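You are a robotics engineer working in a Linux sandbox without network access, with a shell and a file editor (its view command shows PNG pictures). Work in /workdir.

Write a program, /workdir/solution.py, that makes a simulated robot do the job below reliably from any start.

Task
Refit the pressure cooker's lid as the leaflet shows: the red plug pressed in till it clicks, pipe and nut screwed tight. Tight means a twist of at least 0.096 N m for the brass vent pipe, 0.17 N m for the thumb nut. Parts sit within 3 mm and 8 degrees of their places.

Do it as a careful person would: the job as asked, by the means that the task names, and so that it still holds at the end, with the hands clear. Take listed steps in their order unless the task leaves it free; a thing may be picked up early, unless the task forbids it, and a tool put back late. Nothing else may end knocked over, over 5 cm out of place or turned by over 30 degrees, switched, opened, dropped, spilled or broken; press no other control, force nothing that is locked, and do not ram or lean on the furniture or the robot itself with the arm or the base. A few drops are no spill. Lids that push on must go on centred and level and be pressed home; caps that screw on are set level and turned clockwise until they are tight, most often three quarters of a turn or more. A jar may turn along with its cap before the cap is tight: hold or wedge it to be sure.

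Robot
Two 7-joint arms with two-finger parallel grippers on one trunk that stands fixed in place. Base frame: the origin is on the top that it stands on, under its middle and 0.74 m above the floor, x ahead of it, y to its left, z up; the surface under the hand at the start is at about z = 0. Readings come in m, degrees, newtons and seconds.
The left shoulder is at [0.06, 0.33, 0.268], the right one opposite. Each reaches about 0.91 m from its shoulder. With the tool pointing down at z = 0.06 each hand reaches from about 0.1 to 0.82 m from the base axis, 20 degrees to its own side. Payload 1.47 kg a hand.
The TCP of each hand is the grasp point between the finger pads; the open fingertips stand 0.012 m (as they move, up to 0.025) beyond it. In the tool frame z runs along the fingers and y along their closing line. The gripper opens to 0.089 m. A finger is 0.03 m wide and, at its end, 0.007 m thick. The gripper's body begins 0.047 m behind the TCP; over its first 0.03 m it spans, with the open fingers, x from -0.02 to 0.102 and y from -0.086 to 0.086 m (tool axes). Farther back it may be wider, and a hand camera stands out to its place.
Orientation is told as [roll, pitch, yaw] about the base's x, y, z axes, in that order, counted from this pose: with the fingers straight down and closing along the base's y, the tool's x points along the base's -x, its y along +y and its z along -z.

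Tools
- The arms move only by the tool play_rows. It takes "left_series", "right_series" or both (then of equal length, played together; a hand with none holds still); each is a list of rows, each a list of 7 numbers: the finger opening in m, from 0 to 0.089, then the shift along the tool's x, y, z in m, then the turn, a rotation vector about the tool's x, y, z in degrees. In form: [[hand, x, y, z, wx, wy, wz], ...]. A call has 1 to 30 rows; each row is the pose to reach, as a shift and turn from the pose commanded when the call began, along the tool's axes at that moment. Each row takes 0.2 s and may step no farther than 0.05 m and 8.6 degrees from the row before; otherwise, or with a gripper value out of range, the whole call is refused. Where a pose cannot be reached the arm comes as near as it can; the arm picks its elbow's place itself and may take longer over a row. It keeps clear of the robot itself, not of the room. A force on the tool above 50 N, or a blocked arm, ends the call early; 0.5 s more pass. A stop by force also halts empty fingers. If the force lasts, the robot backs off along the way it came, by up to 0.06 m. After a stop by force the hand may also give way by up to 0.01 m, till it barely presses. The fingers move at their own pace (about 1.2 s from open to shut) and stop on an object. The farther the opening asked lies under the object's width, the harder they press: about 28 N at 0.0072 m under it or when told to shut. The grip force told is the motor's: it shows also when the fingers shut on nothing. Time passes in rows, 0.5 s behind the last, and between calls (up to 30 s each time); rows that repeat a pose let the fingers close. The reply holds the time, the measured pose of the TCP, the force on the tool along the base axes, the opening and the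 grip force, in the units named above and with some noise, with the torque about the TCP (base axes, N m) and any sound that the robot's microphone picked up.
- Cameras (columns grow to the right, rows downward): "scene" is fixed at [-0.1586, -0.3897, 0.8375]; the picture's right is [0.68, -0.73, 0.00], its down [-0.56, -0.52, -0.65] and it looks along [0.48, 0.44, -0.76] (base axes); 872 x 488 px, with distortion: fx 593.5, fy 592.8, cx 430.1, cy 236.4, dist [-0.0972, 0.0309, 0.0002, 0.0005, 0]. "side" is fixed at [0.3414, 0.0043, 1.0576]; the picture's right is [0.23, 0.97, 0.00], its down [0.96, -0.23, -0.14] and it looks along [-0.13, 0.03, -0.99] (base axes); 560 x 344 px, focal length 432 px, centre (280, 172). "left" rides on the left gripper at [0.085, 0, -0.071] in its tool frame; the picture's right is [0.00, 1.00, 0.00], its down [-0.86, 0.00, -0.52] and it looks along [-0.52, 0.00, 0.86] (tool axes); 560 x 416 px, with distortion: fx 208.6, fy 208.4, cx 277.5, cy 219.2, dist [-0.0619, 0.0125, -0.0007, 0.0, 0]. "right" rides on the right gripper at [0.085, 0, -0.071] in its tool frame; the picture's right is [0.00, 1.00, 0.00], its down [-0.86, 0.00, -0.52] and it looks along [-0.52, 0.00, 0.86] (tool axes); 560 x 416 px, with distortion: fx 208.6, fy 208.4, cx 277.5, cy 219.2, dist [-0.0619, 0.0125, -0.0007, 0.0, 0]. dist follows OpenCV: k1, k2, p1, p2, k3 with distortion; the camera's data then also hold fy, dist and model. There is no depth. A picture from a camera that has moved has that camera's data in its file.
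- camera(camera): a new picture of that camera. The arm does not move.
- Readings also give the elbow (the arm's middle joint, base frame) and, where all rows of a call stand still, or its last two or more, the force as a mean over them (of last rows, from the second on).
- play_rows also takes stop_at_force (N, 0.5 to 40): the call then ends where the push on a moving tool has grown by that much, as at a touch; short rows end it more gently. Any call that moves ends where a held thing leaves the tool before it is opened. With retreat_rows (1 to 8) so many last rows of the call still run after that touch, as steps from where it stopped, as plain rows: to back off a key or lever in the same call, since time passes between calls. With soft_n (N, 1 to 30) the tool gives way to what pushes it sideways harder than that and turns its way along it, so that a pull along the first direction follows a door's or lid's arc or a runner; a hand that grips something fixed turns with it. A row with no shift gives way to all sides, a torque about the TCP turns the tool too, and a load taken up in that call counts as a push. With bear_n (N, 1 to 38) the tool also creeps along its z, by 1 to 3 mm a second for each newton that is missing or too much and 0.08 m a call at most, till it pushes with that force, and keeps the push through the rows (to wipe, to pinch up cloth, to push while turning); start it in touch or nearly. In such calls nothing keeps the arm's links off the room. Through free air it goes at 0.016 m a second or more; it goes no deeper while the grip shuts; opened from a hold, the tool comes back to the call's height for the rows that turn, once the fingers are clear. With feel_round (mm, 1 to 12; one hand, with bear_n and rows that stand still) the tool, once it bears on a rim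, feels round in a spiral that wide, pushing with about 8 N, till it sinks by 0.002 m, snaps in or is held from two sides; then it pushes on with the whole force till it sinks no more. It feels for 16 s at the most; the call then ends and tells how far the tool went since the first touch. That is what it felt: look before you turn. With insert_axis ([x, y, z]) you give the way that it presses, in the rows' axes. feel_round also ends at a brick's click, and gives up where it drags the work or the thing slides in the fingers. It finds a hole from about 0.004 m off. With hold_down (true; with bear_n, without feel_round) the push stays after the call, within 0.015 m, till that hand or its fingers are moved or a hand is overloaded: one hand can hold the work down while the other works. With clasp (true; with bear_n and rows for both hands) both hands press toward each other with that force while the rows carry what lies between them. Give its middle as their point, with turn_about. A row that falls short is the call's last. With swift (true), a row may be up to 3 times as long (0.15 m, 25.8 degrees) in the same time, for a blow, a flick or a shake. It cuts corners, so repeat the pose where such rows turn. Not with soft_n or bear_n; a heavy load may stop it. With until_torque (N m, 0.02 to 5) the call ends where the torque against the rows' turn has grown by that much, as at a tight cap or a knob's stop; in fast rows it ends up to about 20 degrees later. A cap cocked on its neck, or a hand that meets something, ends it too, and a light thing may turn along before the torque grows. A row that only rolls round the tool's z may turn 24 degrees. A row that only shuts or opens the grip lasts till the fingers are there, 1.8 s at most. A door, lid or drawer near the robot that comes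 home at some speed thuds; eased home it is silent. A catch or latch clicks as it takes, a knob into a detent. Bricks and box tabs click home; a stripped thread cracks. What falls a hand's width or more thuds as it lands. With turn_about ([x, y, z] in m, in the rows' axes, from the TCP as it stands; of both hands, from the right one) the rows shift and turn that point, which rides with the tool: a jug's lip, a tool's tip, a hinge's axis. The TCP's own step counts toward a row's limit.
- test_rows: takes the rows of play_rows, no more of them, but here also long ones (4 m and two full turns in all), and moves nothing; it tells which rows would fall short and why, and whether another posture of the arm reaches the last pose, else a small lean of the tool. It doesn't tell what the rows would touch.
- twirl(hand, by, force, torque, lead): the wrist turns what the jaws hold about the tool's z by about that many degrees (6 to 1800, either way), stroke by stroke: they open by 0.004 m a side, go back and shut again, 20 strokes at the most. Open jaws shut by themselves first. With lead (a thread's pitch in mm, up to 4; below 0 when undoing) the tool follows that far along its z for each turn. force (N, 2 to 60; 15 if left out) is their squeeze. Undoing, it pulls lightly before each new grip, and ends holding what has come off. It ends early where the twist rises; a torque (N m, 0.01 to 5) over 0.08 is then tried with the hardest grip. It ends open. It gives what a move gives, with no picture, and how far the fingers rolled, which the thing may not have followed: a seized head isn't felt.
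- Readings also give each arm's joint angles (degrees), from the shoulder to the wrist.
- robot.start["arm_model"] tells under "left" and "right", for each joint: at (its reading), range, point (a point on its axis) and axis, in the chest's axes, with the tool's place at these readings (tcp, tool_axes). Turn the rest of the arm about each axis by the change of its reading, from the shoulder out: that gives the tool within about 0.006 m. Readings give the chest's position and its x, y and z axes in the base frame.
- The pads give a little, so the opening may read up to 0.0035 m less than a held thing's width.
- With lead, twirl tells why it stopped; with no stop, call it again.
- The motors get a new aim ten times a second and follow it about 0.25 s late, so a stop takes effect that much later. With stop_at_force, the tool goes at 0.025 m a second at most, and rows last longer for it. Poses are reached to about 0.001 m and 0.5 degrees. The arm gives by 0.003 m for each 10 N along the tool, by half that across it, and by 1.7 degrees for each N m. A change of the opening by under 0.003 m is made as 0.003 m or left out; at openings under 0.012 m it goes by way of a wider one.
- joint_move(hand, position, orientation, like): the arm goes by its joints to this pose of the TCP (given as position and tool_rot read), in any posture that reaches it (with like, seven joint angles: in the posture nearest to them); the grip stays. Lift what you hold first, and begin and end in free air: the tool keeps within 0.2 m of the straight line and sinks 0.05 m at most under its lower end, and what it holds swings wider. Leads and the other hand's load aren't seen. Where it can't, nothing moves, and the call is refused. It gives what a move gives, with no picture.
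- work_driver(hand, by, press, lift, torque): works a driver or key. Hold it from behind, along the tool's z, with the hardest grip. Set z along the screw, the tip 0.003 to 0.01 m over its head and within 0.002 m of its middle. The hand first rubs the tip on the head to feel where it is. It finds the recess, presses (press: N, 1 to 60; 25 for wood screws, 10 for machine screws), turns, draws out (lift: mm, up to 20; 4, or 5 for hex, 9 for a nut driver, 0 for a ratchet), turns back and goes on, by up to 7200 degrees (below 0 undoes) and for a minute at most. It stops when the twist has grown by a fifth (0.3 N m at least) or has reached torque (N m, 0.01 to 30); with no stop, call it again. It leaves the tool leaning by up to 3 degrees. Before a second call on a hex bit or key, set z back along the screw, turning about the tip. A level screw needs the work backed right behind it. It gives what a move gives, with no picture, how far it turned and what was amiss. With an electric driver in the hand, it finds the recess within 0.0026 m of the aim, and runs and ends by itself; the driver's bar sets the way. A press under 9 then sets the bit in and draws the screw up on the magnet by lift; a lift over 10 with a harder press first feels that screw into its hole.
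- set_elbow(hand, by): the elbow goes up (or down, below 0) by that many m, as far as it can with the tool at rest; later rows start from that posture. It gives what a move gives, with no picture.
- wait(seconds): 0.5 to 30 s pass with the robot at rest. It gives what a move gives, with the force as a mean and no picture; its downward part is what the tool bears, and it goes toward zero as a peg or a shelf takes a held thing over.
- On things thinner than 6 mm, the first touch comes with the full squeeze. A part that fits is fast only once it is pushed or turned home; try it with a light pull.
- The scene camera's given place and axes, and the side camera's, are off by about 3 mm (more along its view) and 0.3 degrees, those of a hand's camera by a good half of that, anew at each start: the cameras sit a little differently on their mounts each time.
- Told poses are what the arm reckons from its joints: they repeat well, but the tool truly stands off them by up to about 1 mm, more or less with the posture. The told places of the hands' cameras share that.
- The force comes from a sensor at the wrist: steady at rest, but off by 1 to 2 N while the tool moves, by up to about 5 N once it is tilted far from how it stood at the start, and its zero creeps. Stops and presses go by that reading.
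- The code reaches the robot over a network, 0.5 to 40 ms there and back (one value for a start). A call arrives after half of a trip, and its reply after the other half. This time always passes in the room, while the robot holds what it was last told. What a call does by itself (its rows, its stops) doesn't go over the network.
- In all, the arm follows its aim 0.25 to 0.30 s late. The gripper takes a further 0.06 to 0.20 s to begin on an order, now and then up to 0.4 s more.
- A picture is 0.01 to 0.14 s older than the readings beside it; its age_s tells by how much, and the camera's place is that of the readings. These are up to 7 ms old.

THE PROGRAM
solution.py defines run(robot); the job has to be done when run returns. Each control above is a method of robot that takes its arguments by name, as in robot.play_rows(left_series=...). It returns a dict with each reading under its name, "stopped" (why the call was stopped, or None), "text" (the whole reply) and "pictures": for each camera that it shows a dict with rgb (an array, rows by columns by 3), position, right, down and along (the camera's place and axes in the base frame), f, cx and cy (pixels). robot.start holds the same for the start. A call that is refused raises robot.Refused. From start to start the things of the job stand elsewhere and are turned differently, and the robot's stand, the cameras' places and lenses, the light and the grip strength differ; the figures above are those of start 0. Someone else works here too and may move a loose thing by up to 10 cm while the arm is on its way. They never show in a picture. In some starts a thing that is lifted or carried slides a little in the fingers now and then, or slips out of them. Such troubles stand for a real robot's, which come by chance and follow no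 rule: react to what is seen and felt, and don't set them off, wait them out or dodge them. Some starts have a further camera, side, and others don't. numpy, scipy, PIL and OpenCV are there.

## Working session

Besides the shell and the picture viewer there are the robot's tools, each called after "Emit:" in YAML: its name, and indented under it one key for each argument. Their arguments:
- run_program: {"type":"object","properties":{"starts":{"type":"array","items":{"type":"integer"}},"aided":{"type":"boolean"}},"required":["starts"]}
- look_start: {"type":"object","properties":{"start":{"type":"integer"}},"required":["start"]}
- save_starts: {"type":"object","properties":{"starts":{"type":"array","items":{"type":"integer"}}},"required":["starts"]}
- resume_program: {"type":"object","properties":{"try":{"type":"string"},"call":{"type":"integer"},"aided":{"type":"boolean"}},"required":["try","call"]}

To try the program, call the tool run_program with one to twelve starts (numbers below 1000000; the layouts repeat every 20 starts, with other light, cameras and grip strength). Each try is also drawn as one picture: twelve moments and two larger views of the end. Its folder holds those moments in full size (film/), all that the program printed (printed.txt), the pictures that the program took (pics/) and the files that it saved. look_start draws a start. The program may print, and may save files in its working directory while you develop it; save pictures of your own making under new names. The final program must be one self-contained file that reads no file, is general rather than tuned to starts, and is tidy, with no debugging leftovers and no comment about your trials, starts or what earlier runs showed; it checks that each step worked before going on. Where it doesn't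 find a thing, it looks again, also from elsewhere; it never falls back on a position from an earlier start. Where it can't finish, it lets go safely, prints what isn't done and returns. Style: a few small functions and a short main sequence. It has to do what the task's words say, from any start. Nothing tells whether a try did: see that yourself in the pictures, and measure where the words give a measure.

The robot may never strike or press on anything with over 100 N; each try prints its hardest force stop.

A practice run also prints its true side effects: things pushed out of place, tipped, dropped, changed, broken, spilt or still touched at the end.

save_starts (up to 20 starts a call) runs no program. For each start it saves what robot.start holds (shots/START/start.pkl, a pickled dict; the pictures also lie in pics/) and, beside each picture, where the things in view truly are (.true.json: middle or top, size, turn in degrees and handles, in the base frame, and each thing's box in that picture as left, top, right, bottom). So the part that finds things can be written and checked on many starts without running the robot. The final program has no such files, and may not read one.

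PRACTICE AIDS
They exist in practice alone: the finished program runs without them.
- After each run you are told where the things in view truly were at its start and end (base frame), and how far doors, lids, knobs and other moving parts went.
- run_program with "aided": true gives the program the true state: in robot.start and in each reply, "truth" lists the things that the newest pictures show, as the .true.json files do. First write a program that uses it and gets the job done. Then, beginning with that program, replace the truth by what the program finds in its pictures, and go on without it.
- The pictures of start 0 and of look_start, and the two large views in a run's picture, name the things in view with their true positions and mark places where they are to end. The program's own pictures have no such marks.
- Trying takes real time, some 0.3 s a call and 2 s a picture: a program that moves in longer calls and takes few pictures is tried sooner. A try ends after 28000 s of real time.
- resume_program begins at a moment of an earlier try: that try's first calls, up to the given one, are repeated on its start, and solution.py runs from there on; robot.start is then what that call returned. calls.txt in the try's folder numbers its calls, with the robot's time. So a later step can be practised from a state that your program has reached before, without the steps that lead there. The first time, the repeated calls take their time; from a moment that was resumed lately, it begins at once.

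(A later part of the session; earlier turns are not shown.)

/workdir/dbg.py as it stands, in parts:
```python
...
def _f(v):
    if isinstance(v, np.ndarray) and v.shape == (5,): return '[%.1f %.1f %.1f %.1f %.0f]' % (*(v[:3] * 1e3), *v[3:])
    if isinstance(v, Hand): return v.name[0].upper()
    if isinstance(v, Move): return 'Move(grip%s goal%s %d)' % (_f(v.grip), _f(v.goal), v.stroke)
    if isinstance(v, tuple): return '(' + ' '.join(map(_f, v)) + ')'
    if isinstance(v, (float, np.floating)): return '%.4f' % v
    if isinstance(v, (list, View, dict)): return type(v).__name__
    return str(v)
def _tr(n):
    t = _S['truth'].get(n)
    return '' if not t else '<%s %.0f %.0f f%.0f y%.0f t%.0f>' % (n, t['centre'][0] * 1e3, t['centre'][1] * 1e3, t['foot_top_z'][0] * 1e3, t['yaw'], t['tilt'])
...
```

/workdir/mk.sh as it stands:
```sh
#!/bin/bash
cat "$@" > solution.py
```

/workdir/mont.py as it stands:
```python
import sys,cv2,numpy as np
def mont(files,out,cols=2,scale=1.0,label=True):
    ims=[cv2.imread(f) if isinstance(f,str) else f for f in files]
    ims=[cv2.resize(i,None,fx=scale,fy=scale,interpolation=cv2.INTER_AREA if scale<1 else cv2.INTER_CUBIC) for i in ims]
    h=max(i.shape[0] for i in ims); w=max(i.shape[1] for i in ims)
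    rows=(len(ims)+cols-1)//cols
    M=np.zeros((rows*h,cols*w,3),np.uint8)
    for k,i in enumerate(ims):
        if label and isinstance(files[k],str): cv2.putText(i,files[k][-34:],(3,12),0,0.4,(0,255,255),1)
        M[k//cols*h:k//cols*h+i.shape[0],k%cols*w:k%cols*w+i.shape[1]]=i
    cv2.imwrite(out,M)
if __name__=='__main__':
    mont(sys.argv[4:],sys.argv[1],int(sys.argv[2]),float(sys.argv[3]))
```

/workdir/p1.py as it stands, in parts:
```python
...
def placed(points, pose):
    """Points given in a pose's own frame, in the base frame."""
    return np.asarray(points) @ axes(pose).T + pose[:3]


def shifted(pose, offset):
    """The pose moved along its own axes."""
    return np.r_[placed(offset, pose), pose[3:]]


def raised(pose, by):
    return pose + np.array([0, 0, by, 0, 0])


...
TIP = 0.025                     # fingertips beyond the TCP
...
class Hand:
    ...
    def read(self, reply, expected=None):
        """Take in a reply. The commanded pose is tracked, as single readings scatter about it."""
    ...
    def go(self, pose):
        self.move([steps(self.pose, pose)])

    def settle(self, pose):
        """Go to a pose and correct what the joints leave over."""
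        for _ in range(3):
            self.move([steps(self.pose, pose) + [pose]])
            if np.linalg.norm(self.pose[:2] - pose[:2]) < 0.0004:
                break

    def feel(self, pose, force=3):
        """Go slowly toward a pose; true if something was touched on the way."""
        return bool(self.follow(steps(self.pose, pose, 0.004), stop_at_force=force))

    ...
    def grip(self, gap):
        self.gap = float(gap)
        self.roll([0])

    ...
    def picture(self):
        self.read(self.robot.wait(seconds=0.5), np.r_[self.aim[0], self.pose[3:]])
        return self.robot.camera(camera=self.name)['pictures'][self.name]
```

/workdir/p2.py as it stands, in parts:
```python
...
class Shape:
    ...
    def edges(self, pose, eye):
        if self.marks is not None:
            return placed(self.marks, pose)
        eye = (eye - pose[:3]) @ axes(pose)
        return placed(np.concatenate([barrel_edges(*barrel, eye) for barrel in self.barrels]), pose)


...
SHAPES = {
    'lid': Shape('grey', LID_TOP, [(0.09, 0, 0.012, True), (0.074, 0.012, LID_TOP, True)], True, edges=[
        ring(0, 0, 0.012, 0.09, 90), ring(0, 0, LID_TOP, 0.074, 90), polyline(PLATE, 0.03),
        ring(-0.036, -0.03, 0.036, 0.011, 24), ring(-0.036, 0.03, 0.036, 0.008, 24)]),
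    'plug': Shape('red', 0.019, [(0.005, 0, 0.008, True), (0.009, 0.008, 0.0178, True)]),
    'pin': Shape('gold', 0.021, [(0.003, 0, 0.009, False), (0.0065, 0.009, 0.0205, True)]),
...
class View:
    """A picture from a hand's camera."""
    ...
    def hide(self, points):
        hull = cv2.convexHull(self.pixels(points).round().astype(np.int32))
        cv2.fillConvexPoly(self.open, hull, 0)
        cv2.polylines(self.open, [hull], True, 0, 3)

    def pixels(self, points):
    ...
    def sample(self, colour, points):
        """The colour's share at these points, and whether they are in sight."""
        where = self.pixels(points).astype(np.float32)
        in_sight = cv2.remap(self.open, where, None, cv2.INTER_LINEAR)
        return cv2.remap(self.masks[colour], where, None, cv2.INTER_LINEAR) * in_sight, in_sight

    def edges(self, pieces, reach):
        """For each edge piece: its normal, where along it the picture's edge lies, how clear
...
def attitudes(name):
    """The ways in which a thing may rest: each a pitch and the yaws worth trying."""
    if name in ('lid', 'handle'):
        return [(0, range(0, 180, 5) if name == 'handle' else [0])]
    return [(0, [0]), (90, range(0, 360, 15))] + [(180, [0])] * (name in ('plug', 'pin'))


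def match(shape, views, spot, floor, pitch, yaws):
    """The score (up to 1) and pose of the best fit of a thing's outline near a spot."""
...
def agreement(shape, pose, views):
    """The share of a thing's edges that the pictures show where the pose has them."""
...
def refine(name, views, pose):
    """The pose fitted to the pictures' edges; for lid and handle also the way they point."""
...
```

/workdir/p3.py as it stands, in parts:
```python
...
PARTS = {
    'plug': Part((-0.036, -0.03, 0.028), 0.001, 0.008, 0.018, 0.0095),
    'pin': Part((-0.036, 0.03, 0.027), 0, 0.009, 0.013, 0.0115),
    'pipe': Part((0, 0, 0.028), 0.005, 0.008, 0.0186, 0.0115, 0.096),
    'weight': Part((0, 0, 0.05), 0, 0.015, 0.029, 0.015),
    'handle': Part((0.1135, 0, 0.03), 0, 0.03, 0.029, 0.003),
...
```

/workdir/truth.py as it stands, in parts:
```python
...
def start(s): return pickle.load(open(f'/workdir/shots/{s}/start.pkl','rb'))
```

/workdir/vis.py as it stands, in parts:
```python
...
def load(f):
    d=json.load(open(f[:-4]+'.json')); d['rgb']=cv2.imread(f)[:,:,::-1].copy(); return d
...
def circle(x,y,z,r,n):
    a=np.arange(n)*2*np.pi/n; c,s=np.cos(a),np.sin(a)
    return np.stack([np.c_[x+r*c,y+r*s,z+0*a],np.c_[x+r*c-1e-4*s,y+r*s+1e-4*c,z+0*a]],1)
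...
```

View /workdir/runs/020_start0/film.png

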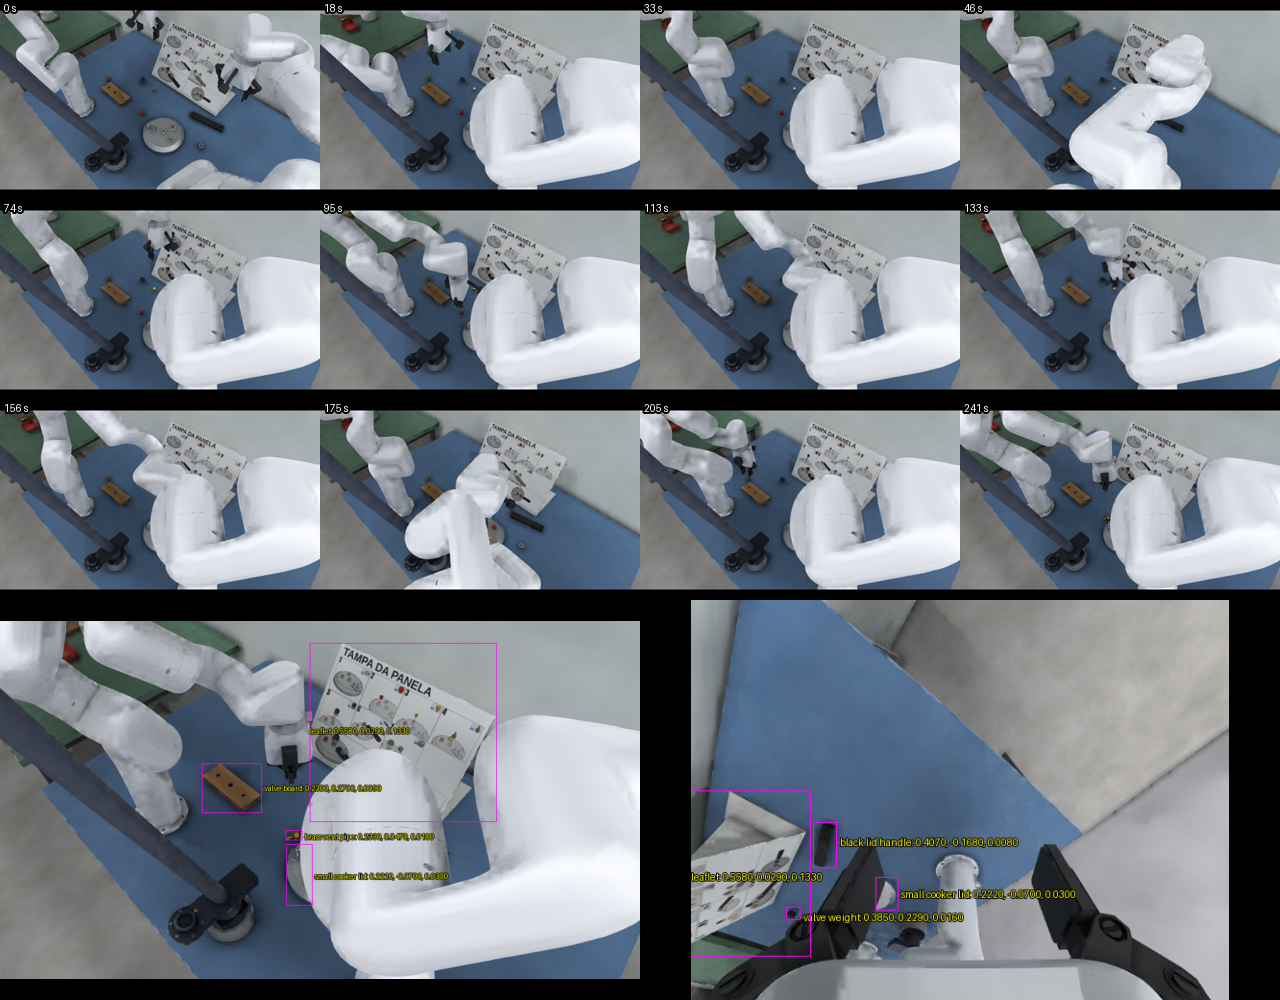

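```bash
cd /workdir && cat > sv.py <<'EOF'
"""sv.py RUN calls... : crops of stored views about the tool's target, with the believed things drawn in"""
import sys,glob,pickle
exec(open('p1.py').read()+open('p2.py').read()+open('p3.py').read())
from mont import mont
def views(run): return pickle.load(open(glob.glob(f'runs/{run}*/views.pkl')[0],'rb'))
def mk(d):
    v=View(d['picture'],d['pose'],d['width'],d['mount'])
    if d['load'] is not None: v.hide(placed(d['load'],d['pose']))
    return v
def crop(v,c=(280,219),r=110,sc=2.5,lines=(),gamma=.7):
    im=cv2.copyMakeBorder(v.picture['rgb'][:,:,::-1],r,r,r,r,cv2.BORDER_CONSTANT)
    x,y=int(np.clip(c[0],0,559)),int(np.clip(c[1],0,415))
    im=cv2.resize(im[y:y+2*r,x:x+2*r],None,fx=sc,fy=sc,interpolation=cv2.INTER_CUBIC); im=np.uint8(255*(im/255.)**gamma)
    for P in lines:
        for u in (v.pixels(P)-[x-r,y-r]+.5)*sc-.5: cv2.circle(im,(int(round(u[0])),int(round(u[1]))),1,(0,255,0),-1)
    return im
if __name__=='__main__':
    D=views(sys.argv[1]); o=[]
    print([d['call'] for d in D])
    for c in sys.argv[2:]:
        d=min(D,key=lambda d:abs(d['call']-int(c))); im=crop(mk(d)); cv2.putText(im,str(d['call']),(5,20),0,.7,(0,255,255),2); o.append(im)
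    mont(o,'v/a.png',3)
EOF
python3 sv.py 020 132 155; sed -n '138,162p' runs/020_start0/calls.txt | cut -c1-200
```

```text
[9, 12, 15, 18, 27, 30, 33, 36, 42, 45, 48, 55, 66, 85, 96, 116, 119, 122, 132, 155]
138 210.1 s play_rows
139 211.0 s play_rows
140 213.8 s play_rows
141 214.9 s play_rows
142 216.5 s play_rows
143 217.7 s play_rows
144 218.8 s play_rows
145 223.4 s play_rows
146 224.2 s joint_move
147 224.3 s test_rows
148 224.4 s test_rows
149 225.1 s play_rows
150 229.7 s play_rows
151 230.7 s play_rows
152 231.6 s play_rows
153 232.6 s play_rows
154 233.6 s wait
155 233.6 s camera
156 235.0 s play_rows
157 237.7 s play_rows
158 238.7 s play_rows
159 240.0 s play_rows
160 240.9 s play_rows
```

View /workdir/v/a.png

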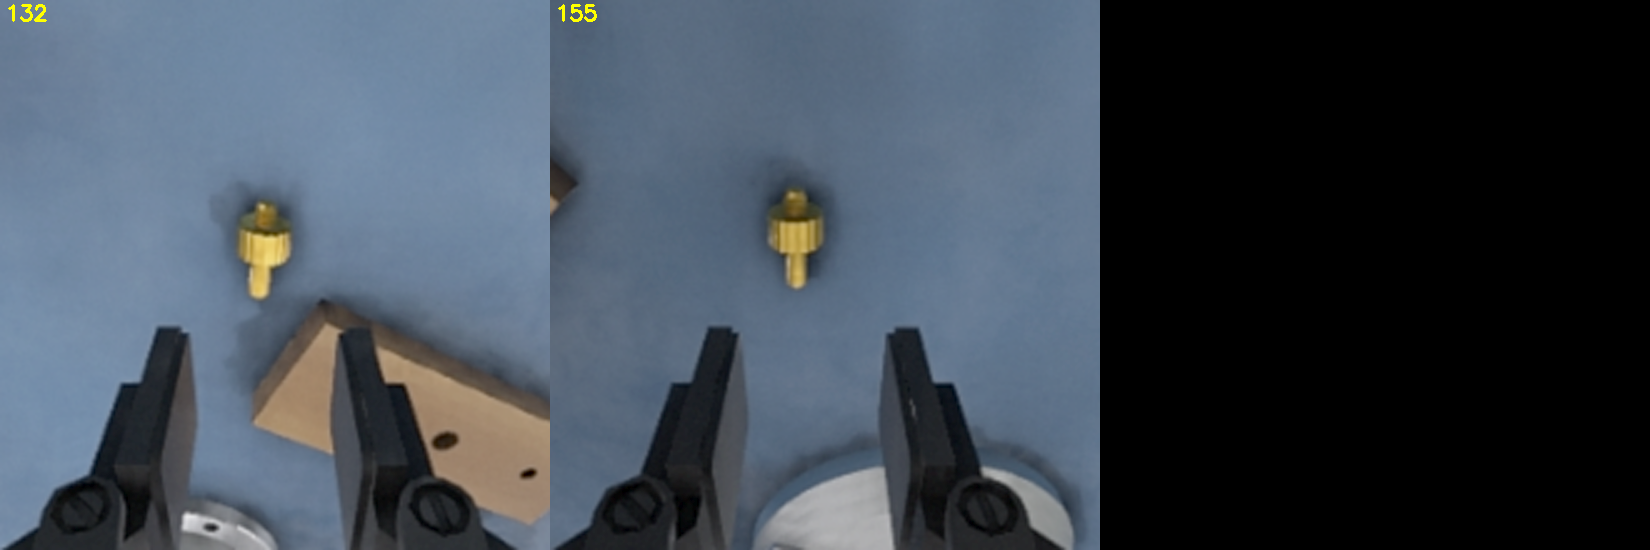

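```bash
cd /workdir && cat > x1.py <<'EOF'
def _run(robot):
    robot.start['arm_model']={'left':{'point':[[.06,.33,0]]},'right':{'point':[[.06,-.33,0]]}}
    h=Hand(robot,'left')
    def sh(w):
        robot.camera(camera='left'); print(w,_f(h.pose),h.width,h.force,_tr('pipe'))
    part=np.array([.3078,.1271,.0093,229.7,90]); g=np.r_[placed([0,0,-.0035],part)[:2],.028,229.7,0]
    h.settle(shifted(g,[0,0,.04])); sh('over')
    h.feel(g,4); h.settle(g); sh('down')
    h.grip(0); sh('shut')
    h.go(raised(g,.02)); sh('up')
    h.go(raised(g,.075)); sh('up')
EOF
./mk.sh p1.py p2.py p3.py p4.py dbg.py x1.py
```

```text
(no output)
```

Emit:
resume_program:
  try: "020_start0"
  call: 154
  aided: true

```text
start 0: the program ran to its end; ended at 242 s after 11 calls; force stops 0; side effects: none; picture: runs/021_start0/film.png
truly, at the start (base frame, m): small cooker lid middle [0.222, -0.067, 0.03], turned 116.0 degrees; yellow pressure pin middle [0.385, 0.144, 0.011], turned 44.0 degrees; valve weight middle [0.385, 0.229, 0.016], turned -109.0 degrees; black lid handle middle [0.407, -0.168, 0.008], turned 101.0 degrees; red safety plug middle [0.236, 0.083, 0.01], turned 117.0 degrees; brass vent pipe middle [0.272, 0.383, 0.01], turned -157.0 degrees; thumb nut middle [0.287, -0.224, 0.007], turned 157.0 degrees; leaflet middle [0.558, 0.029, 0.133], turned -90.0 degrees; valve board middle [0.23, 0.27, 0.009], turned -90.0 degrees
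truly, at the end (base frame, m): small cooker lid middle [0.222, -0.07, 0.03], turned 116.0 degrees; valve weight middle [0.385, 0.229, 0.016], turned -109.0 degrees; black lid handle middle [0.407, -0.168, 0.008], turned 101.0 degrees; red safety plug middle [0.265, -0.089, 0.038], turned 113.0 degrees; brass vent pipe middle [0.233, 0.047, 0.01], turned -109.0 degrees; thumb nut middle [0.287, -0.224, 0.007], turned 157.0 degrees; valve board middle [0.23, 0.27, 0.009], turned -90.0 degrees; leaflet middle [0.558, 0.029, 0.133], turned -90.0 degrees
over [310.1 129.9 68.3 229.4 0] 0.0324 [-0.6 -0.1 -0.2] <pipe 243 75 f-2 y71 t90>
down [310.3 130.0 27.6 229.7 0] 0.0324 [-0.5  0.   0. ] <pipe 233 47 f-2 y-109 t90>
shut [310.3 130.0 27.6 229.7 0] 0.0 [-0.5  0.   0. ] <pipe 233 47 f-2 y-109 t90>
up [309.1 129.5 48.4 229.7 0] 0.0 [-0.3  0.1 -0.3] <pipe 233 47 f-2 y-109 t90>
up [310.2 129.1 103.8 229.7 0] 0.0 [-0.4  0.1 -0.2] <pipe 233 47 f-2 y-109 t90>



END calls 11 tests 0 t 242 real 13
```

```bash
cd /workdir && cat > t14.py <<'EOF'
from sv import *
D=views('020'); o=[]
for c,n in ((66,'plug'),(96,'pin')):
    d=[d for d in D if d['call']==c][0]; v=mk(d)
    P=np.r_[d['pose'][:3]-[0,0,TIP+PARTS[n].bite-SHAPES[n].height/2],0,0]
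    o.append(crop(v,v.pixels(P[:3]),45,6,[SHAPES[n].edges(P,v.eye)[:,0]]))
    o.append(crop(v,(280,219),180,1.5,[SHAPES['lid'].edges(d['things']['lid'],v.eye)[:,0]]))
V=[mk(d) for d in D[:8]]; spot=np.array([.385,.229]); sh=SHAPES['weight']
vs=sorted([v for v in V if v.sample('table',np.array([[[*spot,.01]]]))[1][0,0]>.5],key=lambda v:np.linalg.norm(v.eye[:2]-spot))[:4]
L=[]
for pitch,yaws in attitudes('weight'):
    sc,p=match(sh,vs,spot,0,pitch,yaws); q=refine('weight',vs[:3],p); print(pitch,sc,agreement(sh,q,vs[:3]),p,q); L.append(q)
for v in vs[:2]:
    im=crop(v,v.pixels(L[0][:3]),30,9,[sh.edges(L[0],v.eye)[:,0]]); o.append(im)
mont(o,'v/a.png',3)
EOF
python3 t14.py
```

```text
0 0.79357076 0.38627324703270416 [0.385 0.229 0.016 0.    0.   ] [0.38325867 0.22862059 0.016      0.         0.        ]
90 0.8621117 0.42079041295267366 [3.8364375e-01 2.3306875e-01 1.4300000e-02 3.0000000e+02 9.0000000e+01] [3.84830349e-01 2.30751031e-01 1.43000000e-02 2.97698695e+02
 9.00000000e+01]
```

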